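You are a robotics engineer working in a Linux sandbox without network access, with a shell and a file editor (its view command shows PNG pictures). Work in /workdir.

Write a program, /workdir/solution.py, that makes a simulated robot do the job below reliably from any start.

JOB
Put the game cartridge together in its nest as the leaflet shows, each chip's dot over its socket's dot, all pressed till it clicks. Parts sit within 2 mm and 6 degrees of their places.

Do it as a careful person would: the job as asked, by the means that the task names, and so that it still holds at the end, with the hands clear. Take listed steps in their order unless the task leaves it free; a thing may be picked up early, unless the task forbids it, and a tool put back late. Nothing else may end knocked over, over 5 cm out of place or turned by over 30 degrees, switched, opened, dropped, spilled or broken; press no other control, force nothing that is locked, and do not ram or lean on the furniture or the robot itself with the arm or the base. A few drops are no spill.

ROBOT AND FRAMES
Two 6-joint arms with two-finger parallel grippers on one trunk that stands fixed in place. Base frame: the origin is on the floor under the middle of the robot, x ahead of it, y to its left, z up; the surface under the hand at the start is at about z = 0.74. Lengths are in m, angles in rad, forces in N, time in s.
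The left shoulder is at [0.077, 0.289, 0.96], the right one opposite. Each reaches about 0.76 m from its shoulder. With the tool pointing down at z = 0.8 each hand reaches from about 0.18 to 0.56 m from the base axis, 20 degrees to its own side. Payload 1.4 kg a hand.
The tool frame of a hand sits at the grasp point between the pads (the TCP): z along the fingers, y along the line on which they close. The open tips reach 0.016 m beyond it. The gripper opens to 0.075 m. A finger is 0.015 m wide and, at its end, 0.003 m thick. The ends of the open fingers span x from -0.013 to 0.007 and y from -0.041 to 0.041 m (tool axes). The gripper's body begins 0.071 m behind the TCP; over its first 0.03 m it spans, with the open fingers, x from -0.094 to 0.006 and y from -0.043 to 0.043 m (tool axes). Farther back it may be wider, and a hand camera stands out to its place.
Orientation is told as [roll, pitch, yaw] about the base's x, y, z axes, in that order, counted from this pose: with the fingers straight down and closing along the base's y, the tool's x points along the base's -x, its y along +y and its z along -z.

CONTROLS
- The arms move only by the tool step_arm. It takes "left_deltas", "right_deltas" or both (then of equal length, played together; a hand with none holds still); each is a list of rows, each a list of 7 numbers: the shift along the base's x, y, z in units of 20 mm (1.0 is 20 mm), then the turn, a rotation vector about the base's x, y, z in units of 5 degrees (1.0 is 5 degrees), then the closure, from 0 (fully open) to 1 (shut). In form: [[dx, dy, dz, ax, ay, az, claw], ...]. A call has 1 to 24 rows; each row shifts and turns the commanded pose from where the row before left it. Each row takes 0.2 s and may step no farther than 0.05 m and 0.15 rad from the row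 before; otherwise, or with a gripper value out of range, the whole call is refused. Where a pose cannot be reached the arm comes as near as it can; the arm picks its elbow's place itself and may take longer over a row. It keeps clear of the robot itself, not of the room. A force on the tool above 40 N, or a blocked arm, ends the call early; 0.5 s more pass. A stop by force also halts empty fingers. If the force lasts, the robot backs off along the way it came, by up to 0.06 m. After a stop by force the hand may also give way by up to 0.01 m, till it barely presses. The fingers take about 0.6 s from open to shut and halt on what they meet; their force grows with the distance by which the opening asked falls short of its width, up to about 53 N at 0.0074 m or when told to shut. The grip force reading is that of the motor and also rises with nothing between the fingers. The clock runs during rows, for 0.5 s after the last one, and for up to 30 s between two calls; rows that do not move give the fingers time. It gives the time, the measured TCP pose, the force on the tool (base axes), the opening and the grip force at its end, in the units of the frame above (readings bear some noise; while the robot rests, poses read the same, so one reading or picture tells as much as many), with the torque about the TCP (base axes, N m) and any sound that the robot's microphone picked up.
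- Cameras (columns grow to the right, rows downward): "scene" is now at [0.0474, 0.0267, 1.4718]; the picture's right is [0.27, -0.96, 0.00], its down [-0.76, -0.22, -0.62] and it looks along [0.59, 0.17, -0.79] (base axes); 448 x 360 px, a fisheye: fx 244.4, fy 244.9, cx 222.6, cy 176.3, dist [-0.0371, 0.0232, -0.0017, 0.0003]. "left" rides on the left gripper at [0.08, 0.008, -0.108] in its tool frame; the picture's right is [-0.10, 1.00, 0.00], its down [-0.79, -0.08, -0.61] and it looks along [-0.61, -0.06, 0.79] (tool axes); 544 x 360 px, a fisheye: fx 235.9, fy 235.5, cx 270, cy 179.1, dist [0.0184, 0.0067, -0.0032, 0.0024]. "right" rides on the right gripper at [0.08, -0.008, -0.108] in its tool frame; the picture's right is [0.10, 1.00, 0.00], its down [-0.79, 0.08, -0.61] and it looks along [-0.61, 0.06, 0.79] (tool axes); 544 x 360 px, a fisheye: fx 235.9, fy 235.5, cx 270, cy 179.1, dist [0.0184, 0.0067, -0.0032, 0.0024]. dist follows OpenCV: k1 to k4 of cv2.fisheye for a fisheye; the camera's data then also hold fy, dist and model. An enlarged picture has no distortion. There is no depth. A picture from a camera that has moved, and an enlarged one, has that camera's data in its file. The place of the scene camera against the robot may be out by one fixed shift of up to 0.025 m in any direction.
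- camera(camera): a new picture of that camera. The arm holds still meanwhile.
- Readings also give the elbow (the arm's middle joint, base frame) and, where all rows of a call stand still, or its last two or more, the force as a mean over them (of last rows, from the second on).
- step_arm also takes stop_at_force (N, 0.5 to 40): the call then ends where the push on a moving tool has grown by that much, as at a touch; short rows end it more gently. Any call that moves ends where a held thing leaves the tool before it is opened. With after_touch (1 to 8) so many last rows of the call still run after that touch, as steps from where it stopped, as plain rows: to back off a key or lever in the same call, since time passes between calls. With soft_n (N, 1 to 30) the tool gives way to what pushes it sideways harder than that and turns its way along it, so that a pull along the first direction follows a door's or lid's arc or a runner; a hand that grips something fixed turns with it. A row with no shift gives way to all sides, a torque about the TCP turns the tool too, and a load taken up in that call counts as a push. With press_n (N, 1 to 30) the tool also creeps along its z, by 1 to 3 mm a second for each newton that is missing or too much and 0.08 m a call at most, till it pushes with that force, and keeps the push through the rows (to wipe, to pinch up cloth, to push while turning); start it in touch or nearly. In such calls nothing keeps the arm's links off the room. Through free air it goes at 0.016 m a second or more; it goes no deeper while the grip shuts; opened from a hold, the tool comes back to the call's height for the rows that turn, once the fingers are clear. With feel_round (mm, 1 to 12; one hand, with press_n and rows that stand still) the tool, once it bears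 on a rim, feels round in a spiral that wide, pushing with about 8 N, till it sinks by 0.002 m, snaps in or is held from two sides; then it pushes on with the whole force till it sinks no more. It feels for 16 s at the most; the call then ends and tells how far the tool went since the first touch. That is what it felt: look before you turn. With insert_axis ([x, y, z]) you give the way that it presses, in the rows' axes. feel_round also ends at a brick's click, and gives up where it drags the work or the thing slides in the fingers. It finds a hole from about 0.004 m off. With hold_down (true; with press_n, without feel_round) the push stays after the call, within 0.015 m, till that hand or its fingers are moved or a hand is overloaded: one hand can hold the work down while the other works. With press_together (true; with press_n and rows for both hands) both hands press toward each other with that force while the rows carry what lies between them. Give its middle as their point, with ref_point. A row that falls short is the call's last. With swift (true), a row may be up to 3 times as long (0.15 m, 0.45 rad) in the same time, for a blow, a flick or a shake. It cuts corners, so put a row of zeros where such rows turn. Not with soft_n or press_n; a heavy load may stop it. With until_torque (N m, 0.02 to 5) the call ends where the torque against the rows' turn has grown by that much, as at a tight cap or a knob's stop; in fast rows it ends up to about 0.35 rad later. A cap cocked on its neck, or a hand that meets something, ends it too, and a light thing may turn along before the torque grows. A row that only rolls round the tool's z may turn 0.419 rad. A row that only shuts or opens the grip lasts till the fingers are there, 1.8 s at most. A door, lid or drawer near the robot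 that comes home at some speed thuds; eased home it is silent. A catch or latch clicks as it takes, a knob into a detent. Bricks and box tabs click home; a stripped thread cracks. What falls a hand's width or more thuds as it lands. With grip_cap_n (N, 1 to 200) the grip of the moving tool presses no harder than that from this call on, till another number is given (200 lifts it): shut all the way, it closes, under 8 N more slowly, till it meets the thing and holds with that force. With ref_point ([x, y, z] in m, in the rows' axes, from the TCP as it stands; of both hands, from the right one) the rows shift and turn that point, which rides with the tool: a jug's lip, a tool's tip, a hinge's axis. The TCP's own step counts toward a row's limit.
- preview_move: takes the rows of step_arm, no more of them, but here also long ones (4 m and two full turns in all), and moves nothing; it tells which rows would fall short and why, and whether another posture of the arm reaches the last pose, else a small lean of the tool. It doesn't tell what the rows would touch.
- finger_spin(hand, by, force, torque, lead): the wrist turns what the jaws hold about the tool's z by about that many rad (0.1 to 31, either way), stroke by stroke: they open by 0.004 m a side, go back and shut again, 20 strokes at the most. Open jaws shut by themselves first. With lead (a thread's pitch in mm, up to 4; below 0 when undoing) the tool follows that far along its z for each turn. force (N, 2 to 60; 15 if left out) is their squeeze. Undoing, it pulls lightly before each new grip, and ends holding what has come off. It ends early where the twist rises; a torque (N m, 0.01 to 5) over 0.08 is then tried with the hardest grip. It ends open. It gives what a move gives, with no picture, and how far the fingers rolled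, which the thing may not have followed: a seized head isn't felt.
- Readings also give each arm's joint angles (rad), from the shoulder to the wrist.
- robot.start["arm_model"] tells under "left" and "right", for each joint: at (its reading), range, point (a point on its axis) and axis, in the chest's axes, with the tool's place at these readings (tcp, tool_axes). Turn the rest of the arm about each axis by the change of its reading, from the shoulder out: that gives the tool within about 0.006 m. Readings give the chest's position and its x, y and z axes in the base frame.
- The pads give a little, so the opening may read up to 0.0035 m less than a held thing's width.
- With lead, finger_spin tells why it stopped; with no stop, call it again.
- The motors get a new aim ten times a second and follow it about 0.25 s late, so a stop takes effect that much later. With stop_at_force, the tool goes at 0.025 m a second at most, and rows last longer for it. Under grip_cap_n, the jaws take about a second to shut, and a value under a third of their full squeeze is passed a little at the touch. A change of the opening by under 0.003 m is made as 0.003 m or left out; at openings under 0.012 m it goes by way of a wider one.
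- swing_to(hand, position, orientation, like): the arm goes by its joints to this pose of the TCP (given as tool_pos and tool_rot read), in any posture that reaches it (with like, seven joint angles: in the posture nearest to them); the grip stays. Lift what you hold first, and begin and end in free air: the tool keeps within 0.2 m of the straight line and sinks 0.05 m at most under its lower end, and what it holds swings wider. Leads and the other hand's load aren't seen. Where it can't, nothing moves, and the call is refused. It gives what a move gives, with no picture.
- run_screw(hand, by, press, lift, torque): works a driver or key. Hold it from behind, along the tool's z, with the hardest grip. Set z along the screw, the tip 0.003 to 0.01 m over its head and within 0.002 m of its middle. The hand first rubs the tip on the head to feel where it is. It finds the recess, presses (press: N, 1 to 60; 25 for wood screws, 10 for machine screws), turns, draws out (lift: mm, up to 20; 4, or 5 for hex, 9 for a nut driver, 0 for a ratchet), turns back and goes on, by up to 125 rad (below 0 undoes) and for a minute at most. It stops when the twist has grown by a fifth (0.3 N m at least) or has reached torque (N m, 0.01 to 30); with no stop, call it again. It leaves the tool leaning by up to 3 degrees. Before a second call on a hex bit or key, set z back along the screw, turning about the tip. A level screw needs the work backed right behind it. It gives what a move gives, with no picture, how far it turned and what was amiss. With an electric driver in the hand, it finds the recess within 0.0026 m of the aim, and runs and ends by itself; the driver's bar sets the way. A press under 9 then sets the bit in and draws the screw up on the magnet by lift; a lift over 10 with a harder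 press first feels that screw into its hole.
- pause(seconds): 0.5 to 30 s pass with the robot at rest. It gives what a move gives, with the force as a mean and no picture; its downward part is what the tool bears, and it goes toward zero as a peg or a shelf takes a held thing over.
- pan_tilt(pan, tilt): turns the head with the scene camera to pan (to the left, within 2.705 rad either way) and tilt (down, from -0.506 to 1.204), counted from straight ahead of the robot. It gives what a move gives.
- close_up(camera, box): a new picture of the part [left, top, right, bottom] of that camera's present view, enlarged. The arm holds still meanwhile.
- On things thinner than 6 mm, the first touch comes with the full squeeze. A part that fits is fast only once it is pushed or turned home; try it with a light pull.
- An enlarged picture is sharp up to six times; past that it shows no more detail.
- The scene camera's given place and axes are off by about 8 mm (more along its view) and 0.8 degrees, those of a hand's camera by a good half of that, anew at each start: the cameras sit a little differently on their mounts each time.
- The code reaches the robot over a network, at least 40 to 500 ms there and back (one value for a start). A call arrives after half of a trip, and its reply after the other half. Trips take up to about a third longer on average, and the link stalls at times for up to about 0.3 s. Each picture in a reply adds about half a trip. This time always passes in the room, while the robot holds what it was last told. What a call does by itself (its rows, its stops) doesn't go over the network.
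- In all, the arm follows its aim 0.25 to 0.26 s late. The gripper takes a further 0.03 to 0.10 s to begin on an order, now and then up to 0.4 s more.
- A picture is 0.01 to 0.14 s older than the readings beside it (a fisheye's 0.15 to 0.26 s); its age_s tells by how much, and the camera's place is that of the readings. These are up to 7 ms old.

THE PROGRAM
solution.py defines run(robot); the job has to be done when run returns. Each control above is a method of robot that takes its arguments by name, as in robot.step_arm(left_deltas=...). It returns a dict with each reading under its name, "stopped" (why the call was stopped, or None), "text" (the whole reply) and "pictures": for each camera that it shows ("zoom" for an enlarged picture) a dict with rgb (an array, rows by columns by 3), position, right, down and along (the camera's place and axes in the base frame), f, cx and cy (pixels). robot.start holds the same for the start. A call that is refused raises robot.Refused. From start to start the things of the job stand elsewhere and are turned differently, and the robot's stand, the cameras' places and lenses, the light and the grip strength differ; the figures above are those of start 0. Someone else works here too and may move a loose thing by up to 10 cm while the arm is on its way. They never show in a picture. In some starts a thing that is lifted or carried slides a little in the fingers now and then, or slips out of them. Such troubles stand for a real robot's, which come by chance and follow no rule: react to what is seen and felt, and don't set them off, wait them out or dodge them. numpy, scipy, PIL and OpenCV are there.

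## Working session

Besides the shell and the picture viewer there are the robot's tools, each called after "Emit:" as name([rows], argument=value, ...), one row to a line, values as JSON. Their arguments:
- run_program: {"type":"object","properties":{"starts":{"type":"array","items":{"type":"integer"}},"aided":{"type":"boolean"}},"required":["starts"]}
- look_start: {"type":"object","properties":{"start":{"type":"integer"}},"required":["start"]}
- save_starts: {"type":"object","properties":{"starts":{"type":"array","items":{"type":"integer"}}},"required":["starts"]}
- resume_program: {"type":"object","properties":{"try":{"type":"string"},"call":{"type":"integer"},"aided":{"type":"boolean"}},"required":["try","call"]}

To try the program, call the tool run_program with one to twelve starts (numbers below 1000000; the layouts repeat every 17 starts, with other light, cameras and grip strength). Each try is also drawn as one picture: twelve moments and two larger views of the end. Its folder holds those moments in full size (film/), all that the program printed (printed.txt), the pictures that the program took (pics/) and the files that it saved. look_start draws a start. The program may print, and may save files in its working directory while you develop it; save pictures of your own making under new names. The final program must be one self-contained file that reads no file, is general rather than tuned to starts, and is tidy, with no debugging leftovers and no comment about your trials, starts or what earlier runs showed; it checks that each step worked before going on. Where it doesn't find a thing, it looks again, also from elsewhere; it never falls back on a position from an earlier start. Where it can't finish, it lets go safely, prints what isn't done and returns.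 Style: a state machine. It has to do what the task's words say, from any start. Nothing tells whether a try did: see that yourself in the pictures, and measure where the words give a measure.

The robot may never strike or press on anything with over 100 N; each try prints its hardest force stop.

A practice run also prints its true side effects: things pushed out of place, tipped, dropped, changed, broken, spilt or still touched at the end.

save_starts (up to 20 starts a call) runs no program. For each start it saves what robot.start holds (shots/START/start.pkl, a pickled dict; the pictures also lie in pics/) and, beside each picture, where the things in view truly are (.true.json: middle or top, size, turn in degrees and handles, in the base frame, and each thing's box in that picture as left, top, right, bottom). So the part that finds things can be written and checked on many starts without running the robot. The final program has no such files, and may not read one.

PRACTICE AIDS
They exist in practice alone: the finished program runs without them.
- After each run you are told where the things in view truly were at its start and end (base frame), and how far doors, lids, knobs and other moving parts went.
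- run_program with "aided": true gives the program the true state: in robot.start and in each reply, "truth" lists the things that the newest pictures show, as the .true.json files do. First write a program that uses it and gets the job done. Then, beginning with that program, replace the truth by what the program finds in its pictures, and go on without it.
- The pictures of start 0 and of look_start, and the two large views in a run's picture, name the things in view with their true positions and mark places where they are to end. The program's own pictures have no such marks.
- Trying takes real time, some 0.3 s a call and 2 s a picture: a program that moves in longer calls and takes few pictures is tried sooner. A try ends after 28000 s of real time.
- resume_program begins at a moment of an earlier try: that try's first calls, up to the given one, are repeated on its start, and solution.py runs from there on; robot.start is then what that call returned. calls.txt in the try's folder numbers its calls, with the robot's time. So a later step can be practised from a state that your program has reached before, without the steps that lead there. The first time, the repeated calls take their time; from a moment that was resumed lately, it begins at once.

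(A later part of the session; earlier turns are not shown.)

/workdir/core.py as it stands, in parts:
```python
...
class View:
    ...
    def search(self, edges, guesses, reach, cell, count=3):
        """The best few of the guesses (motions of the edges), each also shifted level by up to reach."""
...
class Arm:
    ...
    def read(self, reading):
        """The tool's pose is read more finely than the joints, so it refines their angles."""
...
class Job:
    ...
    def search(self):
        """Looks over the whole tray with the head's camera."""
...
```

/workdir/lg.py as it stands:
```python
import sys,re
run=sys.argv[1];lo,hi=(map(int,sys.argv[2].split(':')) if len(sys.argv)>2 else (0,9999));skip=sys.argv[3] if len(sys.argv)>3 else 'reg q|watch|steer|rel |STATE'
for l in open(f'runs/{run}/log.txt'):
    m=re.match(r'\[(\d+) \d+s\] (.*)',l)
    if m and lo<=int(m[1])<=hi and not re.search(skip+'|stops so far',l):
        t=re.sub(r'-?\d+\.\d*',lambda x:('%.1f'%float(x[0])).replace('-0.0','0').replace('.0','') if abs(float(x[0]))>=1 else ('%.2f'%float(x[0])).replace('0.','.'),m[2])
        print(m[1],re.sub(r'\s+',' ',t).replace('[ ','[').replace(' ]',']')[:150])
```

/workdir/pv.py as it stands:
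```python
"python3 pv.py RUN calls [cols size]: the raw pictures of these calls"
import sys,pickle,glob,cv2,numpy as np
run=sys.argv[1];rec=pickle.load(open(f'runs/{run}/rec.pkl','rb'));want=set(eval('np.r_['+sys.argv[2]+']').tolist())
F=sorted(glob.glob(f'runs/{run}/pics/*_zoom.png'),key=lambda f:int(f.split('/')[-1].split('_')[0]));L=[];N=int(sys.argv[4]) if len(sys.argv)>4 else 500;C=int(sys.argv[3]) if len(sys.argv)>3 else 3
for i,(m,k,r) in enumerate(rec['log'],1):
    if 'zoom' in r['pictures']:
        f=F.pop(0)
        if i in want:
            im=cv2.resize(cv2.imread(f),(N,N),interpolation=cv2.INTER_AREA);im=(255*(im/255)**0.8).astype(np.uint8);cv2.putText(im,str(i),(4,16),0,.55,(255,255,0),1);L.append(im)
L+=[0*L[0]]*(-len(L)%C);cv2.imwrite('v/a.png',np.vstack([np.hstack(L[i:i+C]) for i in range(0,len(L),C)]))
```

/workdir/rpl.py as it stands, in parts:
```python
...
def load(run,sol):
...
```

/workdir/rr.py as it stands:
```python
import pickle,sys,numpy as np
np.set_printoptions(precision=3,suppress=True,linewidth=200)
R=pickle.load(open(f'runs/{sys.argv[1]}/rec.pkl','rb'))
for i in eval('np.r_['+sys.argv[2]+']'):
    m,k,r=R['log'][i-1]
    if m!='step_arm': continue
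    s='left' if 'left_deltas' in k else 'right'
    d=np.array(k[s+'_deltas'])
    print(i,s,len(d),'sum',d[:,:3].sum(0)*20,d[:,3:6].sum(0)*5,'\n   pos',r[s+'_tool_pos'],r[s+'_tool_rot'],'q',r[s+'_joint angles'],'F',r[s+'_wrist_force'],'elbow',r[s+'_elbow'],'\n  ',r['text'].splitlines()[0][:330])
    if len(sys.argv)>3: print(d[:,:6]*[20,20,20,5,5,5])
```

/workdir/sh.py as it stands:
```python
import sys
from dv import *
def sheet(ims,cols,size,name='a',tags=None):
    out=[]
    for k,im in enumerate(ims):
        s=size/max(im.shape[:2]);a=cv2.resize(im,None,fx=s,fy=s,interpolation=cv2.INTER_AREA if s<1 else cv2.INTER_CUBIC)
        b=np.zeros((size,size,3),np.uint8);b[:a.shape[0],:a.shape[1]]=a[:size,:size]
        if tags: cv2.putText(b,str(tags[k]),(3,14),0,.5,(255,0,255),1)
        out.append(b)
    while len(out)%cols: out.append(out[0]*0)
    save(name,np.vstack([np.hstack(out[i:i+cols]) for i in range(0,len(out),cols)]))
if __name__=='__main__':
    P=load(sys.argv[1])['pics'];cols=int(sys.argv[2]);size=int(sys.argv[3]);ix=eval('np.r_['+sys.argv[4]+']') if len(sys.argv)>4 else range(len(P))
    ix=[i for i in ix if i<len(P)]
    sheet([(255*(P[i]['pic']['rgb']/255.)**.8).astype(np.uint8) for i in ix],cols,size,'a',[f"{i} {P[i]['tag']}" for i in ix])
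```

View /workdir/v/a.png

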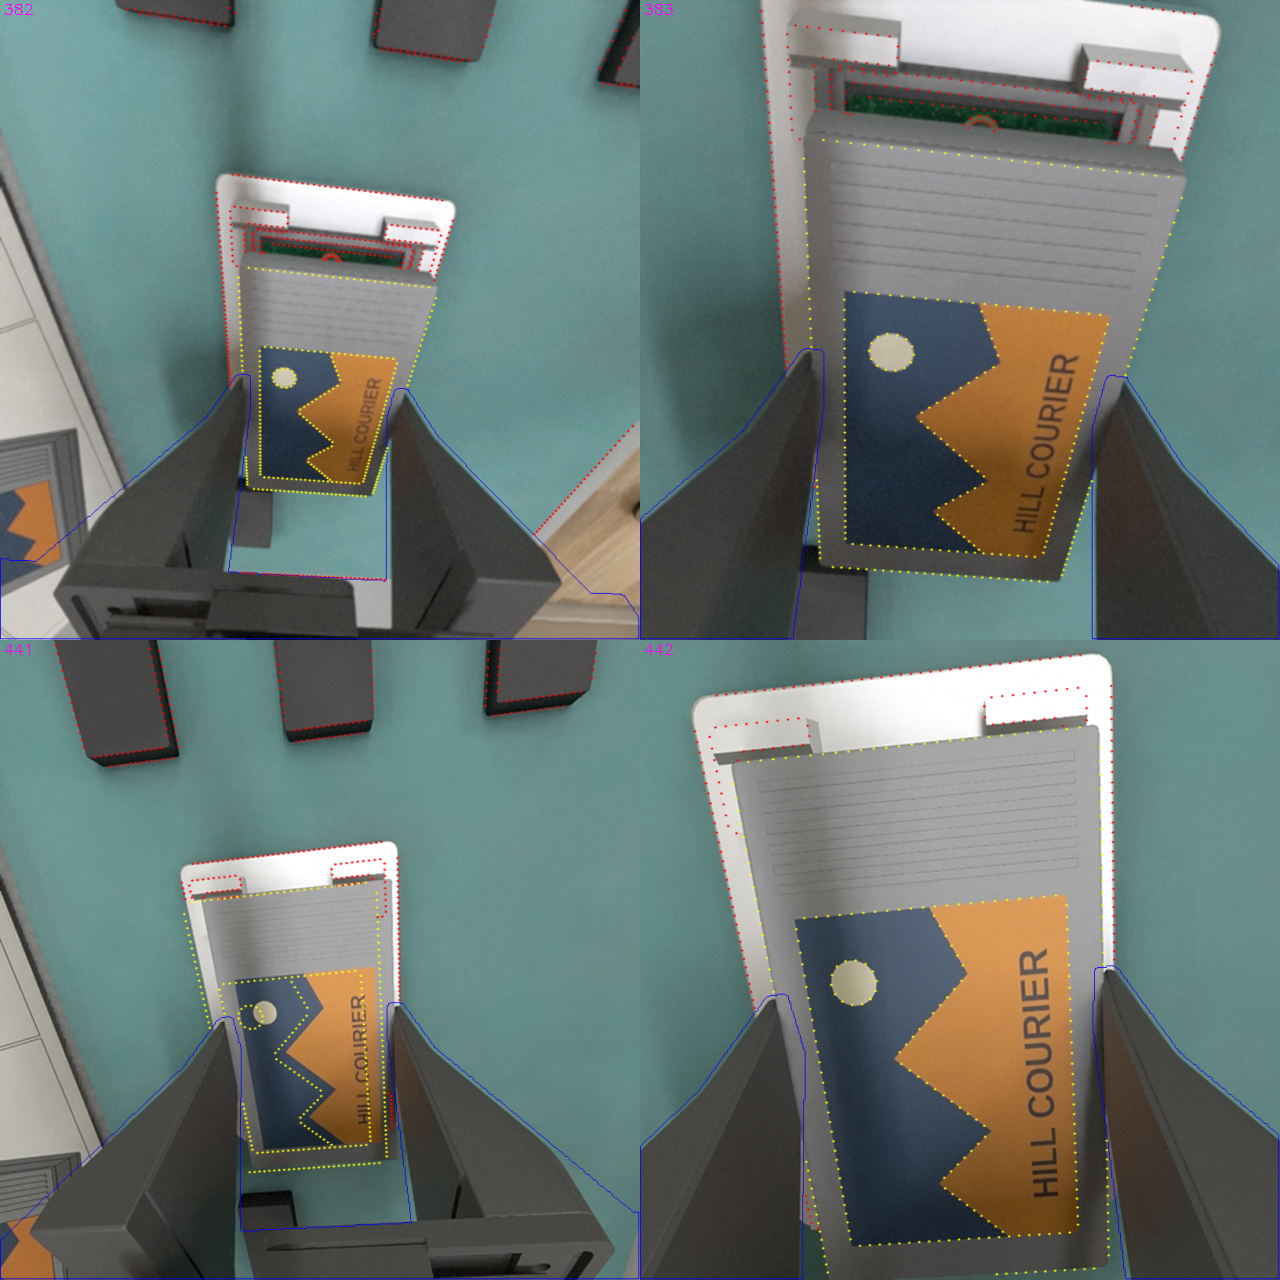

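```bash
cd /workdir && python3 - <<'E'
import sys;sys.argv=['x','024','035','038']
exec(open('rg.py').read().split("if __name__")[0])
n=0
for r in rows:
    if r[0] in('038_start46','038_start47'): continue
    z=np.abs(r[6][:3]/r[7]).max()
    if r[5]>80 and (z>5 or r[4]<0.58): print(r[0],r[1],r[2],'W' if r[3] else 'n',r[4],r[5],r[6].round(1),r[7],round(z,1))
print(len(rows),sum(r[5]>80 and r[4]<0.62 and not r[3] for r in rows))
E
```

```text
024_start22 434 carry tin W 0.66 1628 [31.4 14.9 31.7  3.2 -5.1  0. ] [4.1 4.4 5.6] 7.7
024_start22 435 carry tin n 0.73 1374 [ -7.1  -4.3 -13.5  -0.8   1.   -0.1] [0.8 0.9 1.1] 12.2
024_start22 437 insert tin n 0.14 684 [39.6 -8.5 34.3 12.1  3.5 -3.8] [2.5 2.6 3.6] 15.8
024_start22 439 carry tin n 0.25 1014 [-45.4 -49.3 -13.9  -1.3  -4.8   1.5] [2.7 2.7 3.4] 18.3
024_start22 441 insert tin n 0.25 918 [-57.5 -60.9 -12.2  -3.1  -9.2  -0.7] [2.9 2.9 3.6] 21.0
024_start22 444 carry tin n 0.23 1005 [-46.  -48.6 -15.6  -1.7  -5.9   1.6] [3.  3.  3.7] 16.2
024_start22 446 insert tin n 0.24 918 [-48.4 -67.1   3.5  -2.8   0.7   2.2] [3.1 3.2 3.8] 21.0
024_start22 450 carry tin W 0.3 1422 [-40.  -76.1  10.6   2.   12.    2.6] [3.3 3.4 4.1] 22.4
024_start22 451 carry tin n 0.24 986 [-53.6 -67.6   2.6  -3.   -1.2   0.2] [3.4 3.5 4.2] 19.3
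024_start22 453 insert tin W 0.71 1195 [-36.1 -19.4 -17.8  -2.3   4.3   0.2] [3.6 3.8 4.4] 10.0
024_start22 454 insert tin n 0.71 844 [-21.  -19.    0.4  -0.1   0.1  -0. ] [2.3 2.  0.9] 9.5
024_start22 456 insert tin n 0.65 778 [-5.  -5.3 -0.4 -1.1 -0.2 -0.4] [1.  1.  1.1] 5.3
024_start22 458 insert tin n 0.57 844 [-5.3 -4.2  0.   0.   0.9  0. ] [1.  1.  1.1] 5.3
024_start22 460 insert tin n 0.59 978 [-5.2 -1.  -3.2 -0.2  0.8  0. ] [0.8 0.8 0.9] 6.6
024_start22 462 insert tin n 0.46 1174 [10.   8.4 17.5  2.2 -2.5  0.1] [1.  1.1 1.2] 14.6
024_start22 464 insert tin n 0.32 1249 [-17.  -10.5 -17.    0.7   1.7   0.4] [0.8 0.9 1.1] 21.2
024_start22 466 carry tin n 0.25 1126 [-16.8 -18.1  -9.6  -2.2   4.8   0.9] [1.3 1.4 1.5] 12.9
024_start22 468 insert tin n 0.52 1210 [ -7.9  -4.8 -14.9  -1.9   2.4  -0.4] [1.5 1.6 1.9] 7.8
024_start22 470 insert tin n 0.56 964 [ 2.7  0.8  0.4 -0.2 -0.1  0.3] [0.9 0.9 1. ] 3.0
024_start22 473 insert tin n 0.57 951 [-0.4 -0.  -0.3  0.3  0.3 -0.2] [0.8 0.9 1. ] 0.5
024_start22 494 insert tin n 0.57 1162 [-0.8  1.5  1.2 -0.3  0.6  0.3] [0.8 0.9 1. ] 1.7
024_start22 509 insert tin n 0.57 1174 [ 0.7 -0.1  0.3  0.  -0.1 -0.1] [0.8 0.9 1. ] 0.9
024_start22 532 locate tin W 0.65 1768 [ 9.1  6.3  5.9  0.6 -2.  -0. ] [1.7 1.8 2.3] 5.3
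024_start27 442 pick tin W 0.57 1415 [ 0.3 -0.1 -0.  -0.  -0.1 -0. ] [0.9 0.8 1. ] 0.3
024_start27 445 pick tin W 0.57 1411 [-0.1  0.3  0.1  0.1  0.  -0.1] [0.9 0.8 1. ] 0.4
024_start27 448 pick tin W 0.56 1412 [ 0.8 -1.  -0.   0.1  0.1 -0.1] [0.9 0.8 1. ] 1.2
024_start27 450 pick tin W 0.57 1412 [ 0.4 -0.2 -0.1 -0.  -0.1 -0. ] [0.9 0.8 1. ] 0.5
024_start28 13 calibrate None W 0.28 885 [-16.9  55.6 -17.8  -0.2   2.   -1.8] [23.2 23.2 15. ] 2.4
024_start28 18 locate board W 0.89 281 [15.9 -7.3 11.3 -0.7 -2.2 -0.2] [3.7 2.  2. ] 5.6
035_start30 184 inspect save n 0.75 1305 [-1.8 -0.7 -4.6 -0.3  0.5 -0. ] [0.8 0.9 0.9] 5.2
035_start30 471 insert front n 0.53 401 [ 0.6 -1.5 -1.2  0.   0.  -0.2] [0.8 0.9 0.9] 1.7
035_start30 473 insert front n 0.55 332 [ 0.4 -0.8  2.1 -0.2 -0.2 -0. ] [0.9 0.9 0.9] 2.4
035_start32 89 insert game n 0.45 876 [ 2.8  1.2 -0.6  0.5  0.   0.5] [0.9 0.9 1. ] 3.1
035_start32 94 insert game n 0.57 972 [ 0.1  0.7 -1.3  0.1  0.  -0. ] [1. 1. 1.] 1.3
035_start32 96 insert game n 0.57 933 [-0.9  1.8  1.2  0.1 -0.   0.2] [0.9 0.9 1. ] 2.0
035_start32 98 insert game n 0.57 927 [ 0.1 -0.2 -0.7 -0.1 -0.1  0. ] [0.9 0.9 1. ] 0.7
035_start32 101 insert game n 0.56 927 [ 0.5 -0.4  0.1 -0.   0.   0. ] [0.9 0.9 1. ] 0.5
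035_start38 512 press front n 0.65 291 [-0.3 -6.5 -1.1 -0.6  0.4 -0.1] [0.8 0.9 0.9] 7.2
035_start40 370 inspect tin n 0.5 1245 [ -0.8  -0.8 -11.7   0.   -2.7  -0. ] [1.6 1.6 1.7] 6.9
038_start45 44 insert board n 0.69 409 [ 2.  -3.   5.3 -0.4 -0.7  0.1] [0.8 0.8 0.9] 5.8
038_start45 47 insert board n 0.73 327 [-2.5  1.7 -5.6  0.7  0.2 -0.2] [0.8 0.8 0.9] 6.2
038_start45 254 pick game W 0.74 1424 [ 6.8 -4.4  7.3 -0.9 -1.5 -0.1] [0.9 1.  1. ] 7.5
038_start45 256 pick game W 0.74 1199 [-4.9  4.2 -4.9  0.8  0.9 -0. ] [0.9 0.9 0.9] 5.4
038_start45 704 inspect front n 0.82 324 [-0.8  0.1 -5.2  0.2  0.2  0.1] [0.8 0.8 0.9] 5.8
038_start48 501 insert tin n 0.57 1217 [ 0.5  0.3  1.2  0.1 -0.1 -0.1] [0.9 0.9 1. ] 1.2
038_start50 362 inspect tin n 0.58 1119 [  0.1  -0.4 -11.1  -0.   -1.2   0.5] [0.8 0.9 0.9] 12.3
038_start50 365 press tin n 0.53 1307 [ 4.6 -1.1  6.8  0.  10.2 -1. ] [1.7 1.8 1.9] 3.6
038_start50 367 press tin n 0.74 1371 [-19.6 -13.9   5.    0.8   1.2  -0.3] [2.8 2.7 2.8] 7.0
038_start50 382 locate front W 0.56 1257 [ -4.4 -10.9  -5.2   2.   -8.   -0.5] [2.1 2.3 2.2] 4.7
6672 120
```

```bash
cd /workdir && sed -n '/^\[346 /,/^\[386 /p' runs/038_start50/log.txt | grep -v "through\|watch" | cut -c1-130; python3 rr.py 038_start50 356:368 | cut -c1-250
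```

```text
[346 420s]   reg q 0.81 1101 [-0.93  0.61 -0.25 -0.19  0.01  0.1 ] sd [0.8 0.9 0.9]
[348 422s]   reg q 0.76 1091 [ 0.1  -0.04  0.07 -0.05 -0.05 -0.1 ] sd [0.8 0.9 0.9]
[348 422s] steer [ 1.49  1.11 -1.66  0.29 -0.22  0.11] 0.68 5.61
[350 423s]   reg q 0.77 1073 [-0.68  0.05 -0.21 -0.11  0.04  0.06] sd [0.8 0.9 0.9]
[350 423s] steer [-0.34 -0.19 -1.62 -0.35  0.14  0.1 ] 0.77 0.87
[352 425s]   reg q 0.69 1081 [ 0.74  0.47  0.53  0.25  0.07 -0.19] sd [0.8 0.9 0.9]
[352 425s] before [-0.37  0.06  1.08  0.77  0.25 -0.44]
[356 431s] bore 27 [-1.3, -0.2, 27.1]
[358 433s]   reg q 0.73 1080 [-0.14  0.51  0.31  0.1   0.24  0.05] sd [2.1 2.2 2.3]
[358 433s] landed [-0.27  0.31  0.5   1.51 -0.46 -0.39] 0.36 7.27
[360 436s] let go 6.0
[361 438s] STATE inspect tin shield
[362 438s]   reg q 0.58 1119 [  0.11  -0.44 -11.11  -0.01  -1.22   0.46] sd [0.8 0.9 0.9]
[362 438s] back 42 629 [0.14 0.56 0.23]
[362 438s] rest 1.0 [ 0.38  0.25  0.6   0.69 -0.52  0.08] False
[362 438s] STATE press tin shield
[365 443s]   reg q 0.53 1307 [ 4.56 -1.13  6.83  0.   10.19 -0.97] sd [1.7 1.8 1.9]
[367 446s]   reg q 0.74 1371 [-19.6  -13.86   4.98   0.79   1.21  -0.34] sd [2.8 2.7 2.8]
[367 446s] steer [17.85 13.62 -6.43 -1.03 -1.1   0.07] 0.0 12.67
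[369 448s]   reg q 0.62 1183 [-0.65  2.69  0.19  0.41 -0.02  0.  ] sd [1.3 1.2 1. ]
[369 448s] steer [ 3.39 -0.81  0.22 -0.43  0.13 -0.14] 0.34 1.73
[372 451s]   reg q 0.63 1152 [-1.64  0.36 -0.81 -0.04  0.21 -0.06] sd [0.8 0.9 0.9]
[372 451s] steer [ 0.23 -1.16 -0.12 -0.5   0.81 -0.66] 0.37 0.67
[376 457s] TEXT heard: snap
[376 457s] bore 22 [-0.5, 0.4, 21.0]
[378 460s] STATE inspect tin shield
[379 460s]   reg q 0.61 1247 [ 2.87 -1.23  0.18  0.33 -0.18 -0.05] sd [1.6 1.7 1.7]
[379 460s] back 55 728 [0.14 0.56 0.23]
[379 460s] rest 1.0 [ 0.02  0.01  0.34  0.07  0.29 -0.13] True
[379 460s] STATE next_part tin shield
[379 460s] STATE locate front shell
[382 464s]   reg q 0.56 1257 [ -4.36 -10.89  -5.19   2.    -7.99  -0.54] sd [2.1 2.3 2.2]
[382 464s] tilted 0.87 1.0 2.15 [-131.9   -22.31    0.89]
[382 464s] seek 12 1.0 [-131.9   -22.31    0.89    9.15    2.15]
[382 464s] found [-131.9   -22.31    0.89    9.15    2.15]
[382 464s] STATE plan front shell
[382 464s] route left 58 -80.82 5.0 True [ 0.14  0.56 13.83] -89.77
[382 464s] STATE pick front shell
[386 477s]   reg q 0.64 1205 [ 1.59 -0.74  0.15 -0.59  0.37 -0.35] sd [5.3 5.4 5. ]
356 right 3 sum [-12.777  -8.313 -14.983] [-1.201  2.106 -0.072] 
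   pos [0.4448, -0.0337, 0.7715] [0.064, -0.178, 1.592] q [0.616, 1.009, 0.0, 1.143, 0.942, 1.388, -0.976] F [-1.3, -0.2, 27.1] elbow [0.2579, -0.159, 1.1009] 
   time_s: 431.1
357 right 5 sum [53.868 33.035 79.893] [  6.674 -12.127   0.218] 
   pos [0.448, -0.0308, 0.7764] [0.049, -0.189, 1.593] q [0.618, 1.0, 0.0, 1.138, 0.937, 1.386, -0.974] F [0.9, 0.4, 2.8] elbow [0.2571, -0.1601, 1.1028] 
   time_s: 432.7
359 right 3 sum [3.183 2.903 4.919] [ 0.651 -0.829 -0.099] 
   pos [0.4483, -0.0309, 0.7767] [0.049, -0.19, 1.592] q [0.618, 1.0, 0.0, 1.138, 0.939, 1.386, -0.974] F [0.2, 1.2, 1.7] elbow [0.2571, -0.1601, 1.1028] 
   time_s: 434.7
360 right 2 sum [0. 0. 0.] [0. 0. 0.] 
   pos [0.4502, -0.0303, 0.7772] [0.04, -0.192, 1.597] q [0.618, 0.998, 0.0, 1.138, 0.932, 1.389, -0.977] F [1.6, 1.3, 1.0] elbow [0.2571, -0.1601, 1.1028] 
   time_s: 436.0
361 right 5 sum [ 5.58   2.917 30.297] [ 0.919 -1.535  0.128] 
   pos [0.4496, -0.0301, 0.7872] [0.04, -0.192, 1.597] q [0.618, 0.981, 0.0, 1.129, 0.956, 1.388, -0.977] F [0.4, 0.3, -2.7] elbow [0.255, -0.1611, 1.1069] 
   time_s: 437.7
363 right 5 sum [-1.729 -0.587 22.941] [ 0.003 -0.012  0.007] 
   pos [0.4475, -0.0308, 0.814] [0.049, -0.19, 1.597] q [0.618, 0.946, 0.0, 1.086, 1.044, 1.386, -0.977] F [-0.3, -0.6, -2.8] elbow [0.2511, -0.1639, 1.1138] 
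   time_s: 440.9
364 right 6 sum [ -6.242  -2.942 -20.748] [-12.157   2.917  14.672] 
   pos [0.4482, -0.0292, 0.817] [0.087, -0.019, 1.832] q [0.675, 1.105, 0.0, 0.791, 1.318, 1.518, -1.159] F [-4.8, -4.3, 0.0] elbow [0.26, -0.14, 1.079] 
   time_s: 442.8
366 right 9 sum [-17.57   -7.826  -8.899] [  3.097 -12.824  -0.795] 
   pos [0.4263, -0.0418, 0.791] [-0.1, 0.007, 1.847] q [0.721, 0.834, 0.0, 1.419, 0.803, 1.62, -1.129] F [4.0, 3.6, -1.9] elbow [0.2222, -0.158, 1.1372] 
   time_s: 446.4
```

```bash
cd /workdir && sed -n '/^\[398 /,/^\[432 /p' runs/038_start56/log.txt | grep -v "through\|watch" | cut -c1-130 | uniq | head -60; python3 pv.py 038_start56 4,5,404,405,424,425 3 500
```

```text
(no output)
```

View /workdir/v/a.png

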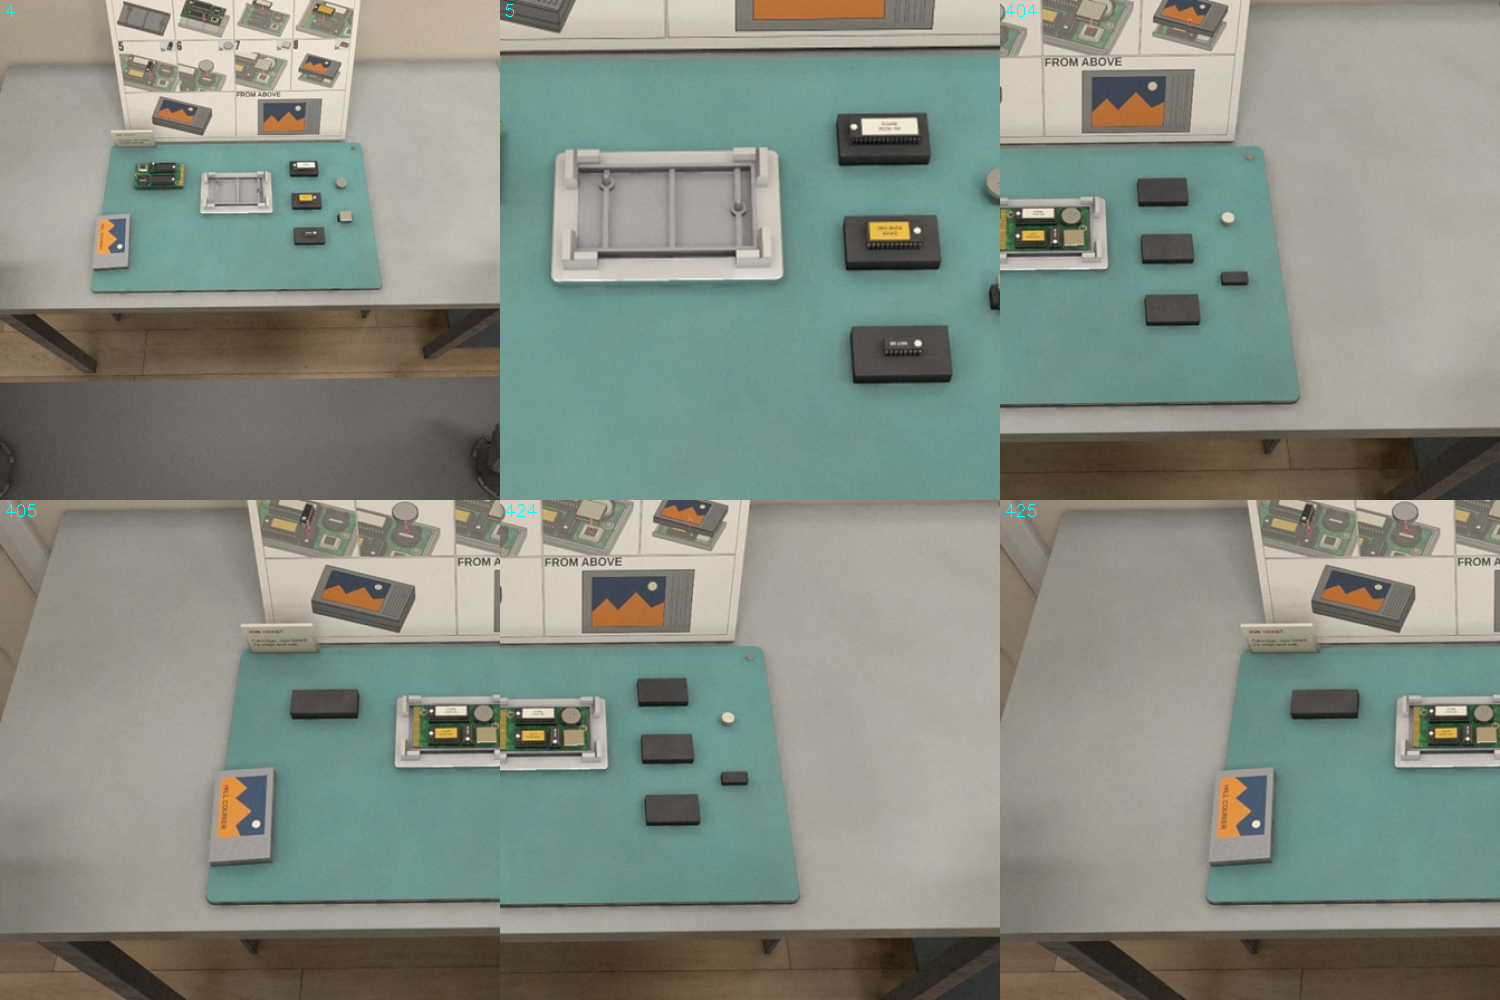

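```bash
cd /workdir && grep -E "^\[(6|7|404|405|407|409|425) " runs/038_start56/log.txt | cut -c1-130 | head -40; grep -h "through" runs/03[58]_*/log.txt | awk '$4>=16{print int($5*20)/20}' | sort -n | uniq -c
```

```text
[6 6s] through 0 0
[6 6s] through 29 0.88
[6 6s] through 17 0.88
[7 6s] through 25 0.59
[7 6s] through 25 0.59
[7 6s] through 16 0.7
[7 6s] through 24 0.5
[7 6s] STATE calibrate None
[404 643s] through 170 0.81
[404 643s] through 169 0.8
[404 643s] through 124 0.8
[404 643s] through 124 0.8
[405 643s] through 25 0.61
[405 643s] through 25 0.61
[405 643s] through 18 0.71
[405 643s] through 25 0.67
[405 643s] TROUBLE it is nowhere on the tray
[405 643s] STATE locate front shell
[405 643s] STATE search front shell
[407 643s] through 25 0.61
[407 643s] through 25 0.61
[407 643s] through 17 0.7
[407 643s] through 25 0.67
[407 643s] TROUBLE it is nowhere on the tray
[407 643s] STATE locate front shell
[407 643s] STATE search front shell
[409 643s] through 25 0.59
[409 643s] through 25 0.59
[409 643s] through 19 0.67
[409 643s] through 25 0.65
[409 643s] TROUBLE it is nowhere on the tray
[409 643s] STATE locate front shell
[409 643s] STATE search front shell
[425 643s] through 25 0.6
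[425 643s] through 25 0.6
[425 643s] through 3 0.26
[425 643s] through 25 0.66
[425 643s] STATE locate front shell
    104 0
    103 0.05
     83 0.1
    108 0.15
     52 0.2
     32 0.25
     24 0.3
     51 0.35
     21 0.4
     10 0.45
      6 0.5
     21 0.55
     14 0.6
     26 0.65
     24 0.7
     21 0.75
    119 0.8
     12 0.85
```

```bash
cd /workdir && python3 replay.py 038_start50 358,362,365,367,379,382 3 560 2>&1 | tail -3
```

```text
(no output)
```

View /workdir/v/a.png

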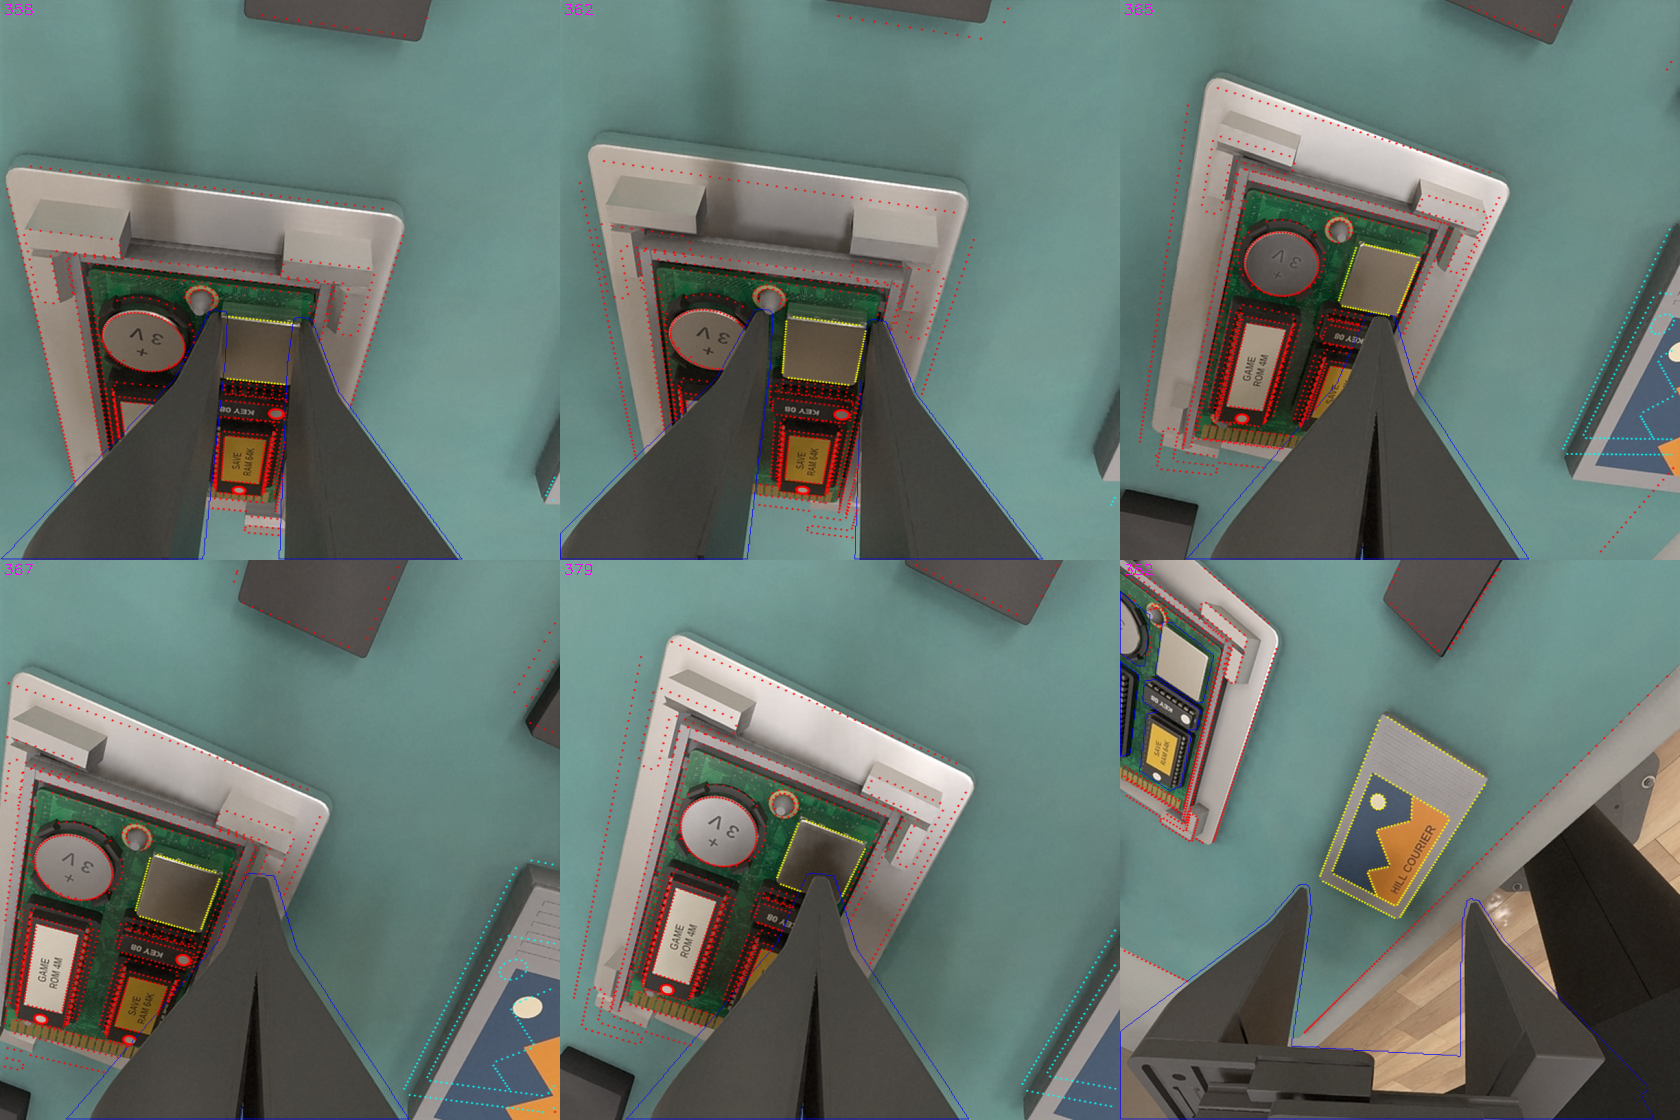

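```bash
cd /workdir && cat > lt.py <<'E'
import sys,glob,re,numpy as np,pickle
for d in sorted(sum((glob.glob(f'runs/{p}*') for p in sys.argv[2:]),[])):
    try: rec=pickle.load(open(d+'/rec.pkl','rb'))
    except: continue
    st='';L=open(d+'/log.txt').read().splitlines()
    for i,l in enumerate(L):
        m=re.match(r'\[(\d+) \d+s\] (.*)',l)
        if not m: continue
        t=m[2]
        if t.startswith('STATE'): st=' '.join(t.split()[1:3])
        if t.startswith('route'): route=' '.join(t.split()[1:3])+' p'+t.split()[4]
        if t.startswith('let go') and st.startswith('insert'):
            n=int(m[1]);_,k,r=rec['log'][n-1];s='left' if 'left_deltas' in k else 'right'
            cmd=75*(1-k[s+'_deltas'][-1][6]);got=1000*r[s+'_gripper_width'];r0=rec['log'][n-2][2];r2=rec['log'][n][2]
            nxt=[x for x in L[i+1:i+12] if 'reg q' in x][0];j=np.array(re.search(r'\[([^\]]*)\] sd',nxt)[1].split(),float)
            rest=[x for x in L[i+1:i+14] if ' rest ' in x]
            if sys.argv[1] in st or cmd-got>0.5 or abs(j[2])>4: print(d[5:],n,st[7:],route,'was %.1f cmd %.1f got %.1f then %.1f'%(1000*r0[s+'_gripper_width'],cmd,got,1000*r2[s+'_gripper_width']),'f',r[s+'_finger_force'],'dz %.1f'%j[2],'dxy %.1f'%np.hypot(*(1000*(np.array(r[s+'_tool_pos'])-r0[s+'_tool_pos']))[:2]),rest[0].split()[-1] if rest else '')
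E
python3 lt.py tin 024 035 038
```

```text
024_start17 327 tin right 18.1 p-0.0 was 17.4 cmd 28.2 got 28.2 then 28.2 f 0.1 dz -1.3 dxy 0.5 False
024_start18 305 tin right 18.1 p10.0 was 17.3 cmd 28.1 got 28.3 then 28.3 f 0.0 dz -1.0 dxy 0.1 False
024_start19 308 tin right 18.1 p-0.0 was 17.5 cmd 28.3 got 28.5 then 28.5 f 0.1 dz -1.1 dxy 0.2 False
024_start21 403 tin right 18.1 p-0.0 was 17.4 cmd 28.2 got 28.4 then 28.4 f 0.1 dz -2.4 dxy 1.4 False
024_start22 527 tin right 17.1 p16.1 was 17.1 cmd 27.9 got 28.0 then 28.0 f 0.1 dz -0.3 dxy 1.3 False
024_start23 353 tin right 18.1 p-0.0 was 17.4 cmd 28.2 got 28.3 then 28.3 f 0.0 dz -1.5 dxy 0.4 False
024_start24 331 tin right 18.1 p-0.0 was 17.5 cmd 28.3 got 28.4 then 28.4 f 0.1 dz -1.7 dxy 0.2 False
024_start25 328 tin left 18.1 p15.0 was 17.3 cmd 28.1 got 28.1 then 28.1 f 0.0 dz -1.8 dxy 0.1 False
024_start25 379 tin left 18.1 p15.0 was 17.3 cmd 28.1 got 28.1 then 28.1 f 0.0 dz -1.5 dxy 0.1 False
024_start26 413 tin right 18.1 p10.0 was 19.1 cmd 29.9 got 30.0 then 30.0 f 0.1 dz -1.8 dxy 1.4 False
024_start26 520 tin left 18.1 p-0.0 was 17.5 cmd 25.3 got 25.4 then 25.4 f 0.0 dz -0.8 dxy 0.1 False
024_start27 370 tin left 18.1 p10.0 was 17.2 cmd 28.0 got 28.2 then 28.2 f 0.1 dz -1.0 dxy 0.4 False
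024_start28 572 tin right 18.1 p-0.0 was 17.4 cmd 28.2 got 28.6 then 28.6 f 0.0 dz -0.8 dxy 0.7 False
035_start29 327 tin right 18.1 p-0.0 was 17.3 cmd 23.1 got 23.1 then 23.1 f 0.0 dz -1.5 dxy 0.6 True
035_start30 182 save right 15.8 p-0.0 was 15.2 cmd 26.0 got 26.2 then 26.2 f 0.1 dz -4.6 dxy 0.4 False
035_start30 383 tin right 18.1 p-0.0 was 17.5 cmd 28.3 got 28.5 then 28.5 f 0.1 dz -1.5 dxy 0.5 True
035_start31 457 tin left 18.1 p10.0 was 17.2 cmd 28.0 got 28.1 then 28.1 f 0.0 dz -2.5 dxy 0.6 True
035_start32 397 tin right 18.1 p5.0 was 17.3 cmd 21.6 got 21.2 then 21.2 f 0.0 dz -1.6 dxy 1.9 True
035_start33 391 tin right 18.1 p5.0 was 17.5 cmd 28.3 got 28.5 then 28.5 f 0.0 dz -1.8 dxy 0.2 False
035_start34 290 tin right 18.1 p-0.0 was 17.4 cmd 28.2 got 28.3 then 28.4 f 0.2 dz -1.6 dxy 1.0 True
035_start35 336 tin right 18.1 p10.0 was 17.3 cmd 21.6 got 21.2 then 21.2 f 0.0 dz -1.9 dxy 2.1 True
035_start36 436 tin left 18.1 p10.0 was 17.3 cmd 28.1 got 28.3 then 28.3 f 0.1 dz -2.6 dxy 0.7 True
035_start37 441 tin right 18.1 p-0.0 was 17.5 cmd 21.8 got 21.4 then 21.4 f 0.5 dz -1.5 dxy 2.6 True
035_start38 449 tin right 18.1 p-0.0 was 17.4 cmd 28.2 got 28.3 then 28.3 f 0.1 dz -2.5 dxy 0.6 False
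035_start40 368 tin right 18.1 p10.0 was 17.1 cmd 27.9 got 24.3 then 24.3 f 0.0 dz -11.7 dxy 2.4 True
038_start41 322 tin right 18.1 p-0.0 was 17.4 cmd 28.2 got 28.3 then 28.3 f 0.0 dz -1.9 dxy 0.8 True
038_start42 357 tin left 18.1 p15.0 was 17.4 cmd 25.2 got 25.4 then 25.4 f 0.0 dz -1.3 dxy 1.0 True
038_start43 422 tin right 18.1 p10.0 was 17.2 cmd 25.0 got 25.2 then 25.2 f 0.1 dz -1.3 dxy 0.4 True
038_start44 301 tin left 18.1 p10.0 was 17.3 cmd 21.6 got 21.1 then 21.1 f 0.1 dz -1.0 dxy 1.2 True
038_start45 325 game left 40.4 p5.0 was 39.6 cmd 50.4 got 50.5 then 50.5 f 0.1 dz -4.2 dxy 0.4 False
038_start45 520 lock left 20.1 p15.0 was 19.1 cmd 29.9 got 30.4 then 30.4 f 0.2 dz -4.1 dxy 0.3 False
038_start45 636 tin right 18.1 p-0.0 was 17.5 cmd 28.3 got 28.4 then 28.4 f 0.0 dz -2.1 dxy 0.6 True
038_start45 702 front left 57.1 p1.3 was 57.1 cmd 68.2 got 68.0 then 68.0 f 0.1 dz -5.2 dxy 2.9 False
038_start46 291 tin right 18.1 p-0.0 was 17.5 cmd 28.3 got 28.5 then 28.5 f 0.1 dz -1.1 dxy 0.7 False
038_start47 401 tin right 18.1 p-0.0 was 17.2 cmd 28.0 got 28.1 then 28.4 f 0.0 dz -2.0 dxy 0.6 True
038_start48 506 tin right 18.1 p25.0 was 17.1 cmd 27.9 got 24.5 then 28.3 f 0.1 dz -2.3 dxy 2.6 True
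038_start49 364 tin right 18.1 p10.0 was 17.3 cmd 28.1 got 28.3 then 28.3 f 0.1 dz -2.5 dxy 0.5 True
038_start50 360 tin right 18.1 p10.0 was 17.3 cmd 28.1 got 24.1 then 24.3 f 0.0 dz -11.1 dxy 2.0 False
038_start55 347 tin right 18.1 p-0.0 was 17.6 cmd 28.4 got 28.6 then 28.6 f 0.0 dz -2.7 dxy 0.8 False
038_start56 399 tin right 18.1 p25.0 was 17.2 cmd 21.5 got 21.3 then 21.3 f 0.1 dz -0.7 dxy 1.8 True
```

```bash
cd /workdir && python3 lg.py 038_start42 340:362; python3 lg.py 038_start42 455:480;  python3 rr.py 038_start42 352:356,472:475 | cut -c1-330
```

```text
351 before [-.04 -.69 1.3 .71 -.20 1.5]
354 TEXT heard: snap
354 bore 22 [1.1, -.90, 21.5]
356 TEXT heard: pop
357 let go 7.2
359 back 347 863 [.36 .24 .18]
359 rest .88 [.40 -.03 1.1 -.17 -.35 .10] True
457 back 327 1089 [-.33 .65 -.04]
457 rest .99 [.14 -.03 -.14 -.50 -.32 .38] True
460 seek 12 1 [-65.6 168.9 .01 -62.7 .00]
460 found [-65.6 168.9 .01 -62.7 .00]
460 route left 58 27.3 -5 True [-.33 .66 13.9] 90
469 closed 57.5 [-.52 .38 .61 -.04 .24 .33] [.11 -.24 .09 -.10 -.06 .30]
470 grasp .98 [-.53 -.28 .46 -.11 .29 .53] [.13 .42 .24 -.03 -.10 .10]
474 STOPPED stopped in row 11 (left hand): the held thing left the tool; the commanded pose is now the measured one
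474 TROUBLE the arm did not get there
476 through 245 .42
476 through 252 .38
476 through 242 .37
476 through 214 .36
476 through 334 .36
476 through 363 .38
476 through 378 .39
476 through 254 .23
476 through 353 .42
476 through 216 .19
476 through 336 .36
476 through 391 .45
476 through 59 .09
476 through 151 .14
476 through 198 .14
476 through 201 .14
476 through 202 .15
476 through 211 .17
476 through 213 .18
476 through 215 .19
476 through 219 .19
476 through 198 .13
476 through 386 .44
476 through 305 .39
476 through 265 .37
476 tilted .34 .36 14.2 [-18.3 59.4 27]
476 seek 12 .36 [-18.3 59.4 27 -29.4 14.2]
476 found False
476 through 48 .05
476 through 45 .05
476 through 117 .06
476 through 113 .06
476 through 117 .06
476 through 132 .06
476 through 165 .06
476 through 160 .07
476 through 173 .07
476 through 161 .07
476 through 165 .06
476 through 177 .08
476 through 165 .06
476 through 502 .57
476 through 162 .07
476 through 504 .59
476 through 180 .07
476 through 552 .59
476 through 44 .05
476 through 112 .06
476 through 162 .07
476 through 164 .06
476 through 164 .06
476 through 165 .06
476 through 166 .06
476 through 165 .06
476 through 174 .07
476 through 169 .06
476 through 169 .06
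476 through 169 .06
476 through 170 .06
476 tilted .44 .95 23.2 [-18.9 67.8 11.5]
476 seek 55 .95 [-18.9 67.8 11.5 -31.4 23.2]
476 found [-18.9 67.8 11.5 -31.4 23.2]
476 route left 58 -121.4 -.00 True [-.33 .66 13.9] -90
352 left 3 sum [-9.6    5.486 -9.4  ] [ 1.006  1.751 -0.029] 
   pos [0.4429, 0.0773, 0.7784] [0.009, -0.26, -1.541] q [0.529, 0.799, 0.0, 1.51, 0.684, 1.356, -0.995] F [-0.2, -0.1, 6.0] elbow [0.2411, 0.195, 1.1438] 
   time_s: 371.9
353 left 3 sum [-16.785   9.137 -23.207] [ 1.957  3.33  -0.112] 
   pos [0.4421, 0.0774, 0.7753] [0.009, -0.26, -1.541] q [0.529, 0.803, 0.0, 1.517, 0.674, 1.356, -0.995] F [-1.6, 1.4, 12.4] elbow [0.2409, 0.1941, 1.143] 
   time_s: 373.1
354 left 3 sum [-13.566   7.815 -17.701] [1.502 2.433 0.004] 
   pos [0.4416, 0.0774, 0.7735] [0.01, -0.258, -1.543] q [0.531, 0.805, 0.0, 1.522, 0.667, 1.358, -0.995] F [1.1, -0.9, 21.5] elbow [0.2409, 0.1941, 1.143] 
   time_s: 374.3
355 left 4 sum [ 42.909 -26.196  56.571] [-5.427 -9.057 -0.142] 
   pos [0.4435, 0.0767, 0.7785] [0.014, -0.261, -1.543] q [0.529, 0.796, 0.0, 1.515, 0.677, 1.356, -0.995] F [-0.9, 1.6, 3.2] elbow [0.2401, 0.1947, 1.1451] 
   time_s: 375.7
473 left 5 sum [ 0.622  0.506 20.933] [ 0.102 -0.363  0.018] 
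   pos [0.395, 0.2796, 0.8038] [-0.012, 0.079, 0.504] q [-0.023, 0.627, 0.0, 1.744, 0.836, 1.524, 0.482] F [-0.4, -0.2, -2.4] elbow [0.2348, 0.3039, 1.174] 
   time_s: 511.7
474 left 16 sum [  61.913 -175.866   -8.803] [-2.55   2.433 62.86 ] 
   pos [0.4495, 0.1546, 0.8085] [-0.024, 0.079, 1.288] q [0.22, 0.688, 0.0, 1.614, 0.82, 1.491, 1.51] F [-0.1, 1.5, 0.5] elbow [0.243, 0.2591, 1.1638] 
   time_s: 515.1
```

```bash
cd /workdir && python3 lg.py 038_start48 498:612 | grep -v "steer\|through\|back" | cut -c1-200; python3 rr.py 038_start48 521:524,605:608 | cut -c1-400
```

```text
501 before [-.64 -.10 2.4 1.3 .10 -.69]
503 TEXT heard: snap
503 bore 16 [-.40, -.30, 12.6]
506 let go 6.6
507 TEXT heard: pop
508 rest 1 [.15 .10 -.37 1.2 .10 -.03] True
513 tilted .86 .85 .95 [14.2 7.6 15.6]
513 seek 12 .86 [14.3 8.3 13.1 .53 .01]
513 found [14.3 8.3 13.1 .53 .01]
513 rest .85 [.13 -.08 .60 .01 -.32 .77] True
523 STOPPED stopped in row 3 (left hand): the arm was blocked (hand on something outside); the commanded pose is now the measured one
523 bore 32 [-2.2, 1.5, 5]
526 rest .86 [.00 .07 .40 .26 -.67 .47] True
531 tilted .90 .64 12.5 [-14.1 14.7 10.7]
531 seek 12 .90 [-13.1 13.2 13.1 .26 .01]
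531 found [-13.1 13.2 13.1 .26 .01]
531 rest .90 [.09 -.05 .45 -.02 -.48 -.08] True
548 bore 32 [-.10, .50, 28.9]
551 rest .86 [.04 -.04 .37 -.04 -.25 -.04] True
555 tilted .89 .89 .88 [-13 -11.5 14.1]
555 seek 12 .89 [-13.8 -12.7 17.6 89 .00]
555 found [-13.8 -12.7 17.6 89 .00]
555 rest .89 [-.07 .06 .51 .17 .15 -1] True
567 bore 32 [.00, .10, 28.2]
570 rest .88 [-.14 .04 .43 .20 .48 -1.3] True
574 tilted 1 1 1.4 [12.5 -28.4 16.6]
574 seek 12 1 [12.6 -27.7 13.2 24 .00]
574 found [12.6 -27.7 13.2 24 .00]
574 rest 1 [-.17 .04 1.1 .08 -.00 -.00] True
583 TEXT heard: snap
583 bore 16 [3.2, -.50, 15.8]
586 rest .79 [.00 -.01 -.65 .70 .46 .00] True
590 tilted 1 1 .47 [-14 -30.6 12.6]
590 seek 12 1 [-14.4 -30.8 13.2 .19 .00]
590 found [-14.4 -30.8 13.2 .19 .00]
590 rest 1 [.02 -.00 -.16 -.24 -.20 -.08] True
607 STOPPED stopped in row 3 (left hand): the arm was blocked (hand on something outside); the commanded pose is now the measured one
607 bore 32 [-2.6, 2.2, 5]
610 rest .98 [-.02 .02 .02 .16 -.32 -.26] True
521 left 3 sum [-13.404   9.48  -23.403] [ 2.689  2.635 -0.246] 
   pos [0.5219, 0.0629, 0.7814] [-0.023, -0.003, 1.318] q [0.393, 1.133, 0.0, 0.88, 1.108, 1.578, 1.71] F [2.1, 0.0, 20.6] elbow [0.2991, 0.2011, 1.072] 
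   time_s: 682.2
522 left 3 sum [-12.464   8.936 -19.084] [ 2.108  2.126 -0.2  ] 
   pos [0.5208, 0.0634, 0.7792] [-0.019, -0.005, 1.318] q [0.393, 1.131, 0.0, 0.888, 1.101, 1.578, 1.709] F [-2.1, 1.3, 25.4] elbow [0.2991, 0.2011, 1.072] 
   time_s: 683.5
523 left 3 sum [-13.103   9.22  -17.543] [ 2.188  2.115 -0.264] 
   pos [0.523, 0.0614, 0.7869] [-0.039, 0.002, 1.316] q [0.393, 1.11, 0.0, 0.902, 1.091, 1.574, 1.71] F [-2.2, 1.5, 5.0] elbow [0.297, 0.2019, 1.077] 
   time_s: 685.0
605 left 3 sum [-12.528  11.343 -22.888] [ 2.875  2.09  -0.2  ] 
   pos [0.4949, 0.024, 0.7791] [-0.035, -0.011, 1.063] q [0.483, 1.134, 0.0, 0.885, 1.087, 1.58, 1.545] F [0.1, -0.5, 20.9] elbow [0.2899, 0.1801, 1.072] 
   time_s: 789.9
606 left 3 sum [-10.983   9.555 -18.204] [ 2.282  1.758 -0.21 ] 
   pos [0.4931, 0.0246, 0.7764] [-0.029, -0.011, 1.061] q [0.483, 1.134, 0.0, 0.895, 1.082, 1.581, 1.545] F [2.6, -2.4, 26.1] elbow [0.289, 0.179, 1.072] 
   time_s: 791.2
607 left 3 sum [-12.354  10.27  -17.483] [ 2.332  1.902 -0.333] 
   pos [0.4952, 0.0223, 0.7839] [-0.047, -0.007, 1.061] q [0.485, 1.115, 0.0, 0.902, 1.075, 1.576, 1.546] F [-2.6, 2.2, 5.0] elbow [0.2871, 0.18, 1.076] 
   time_s: 792.8
```

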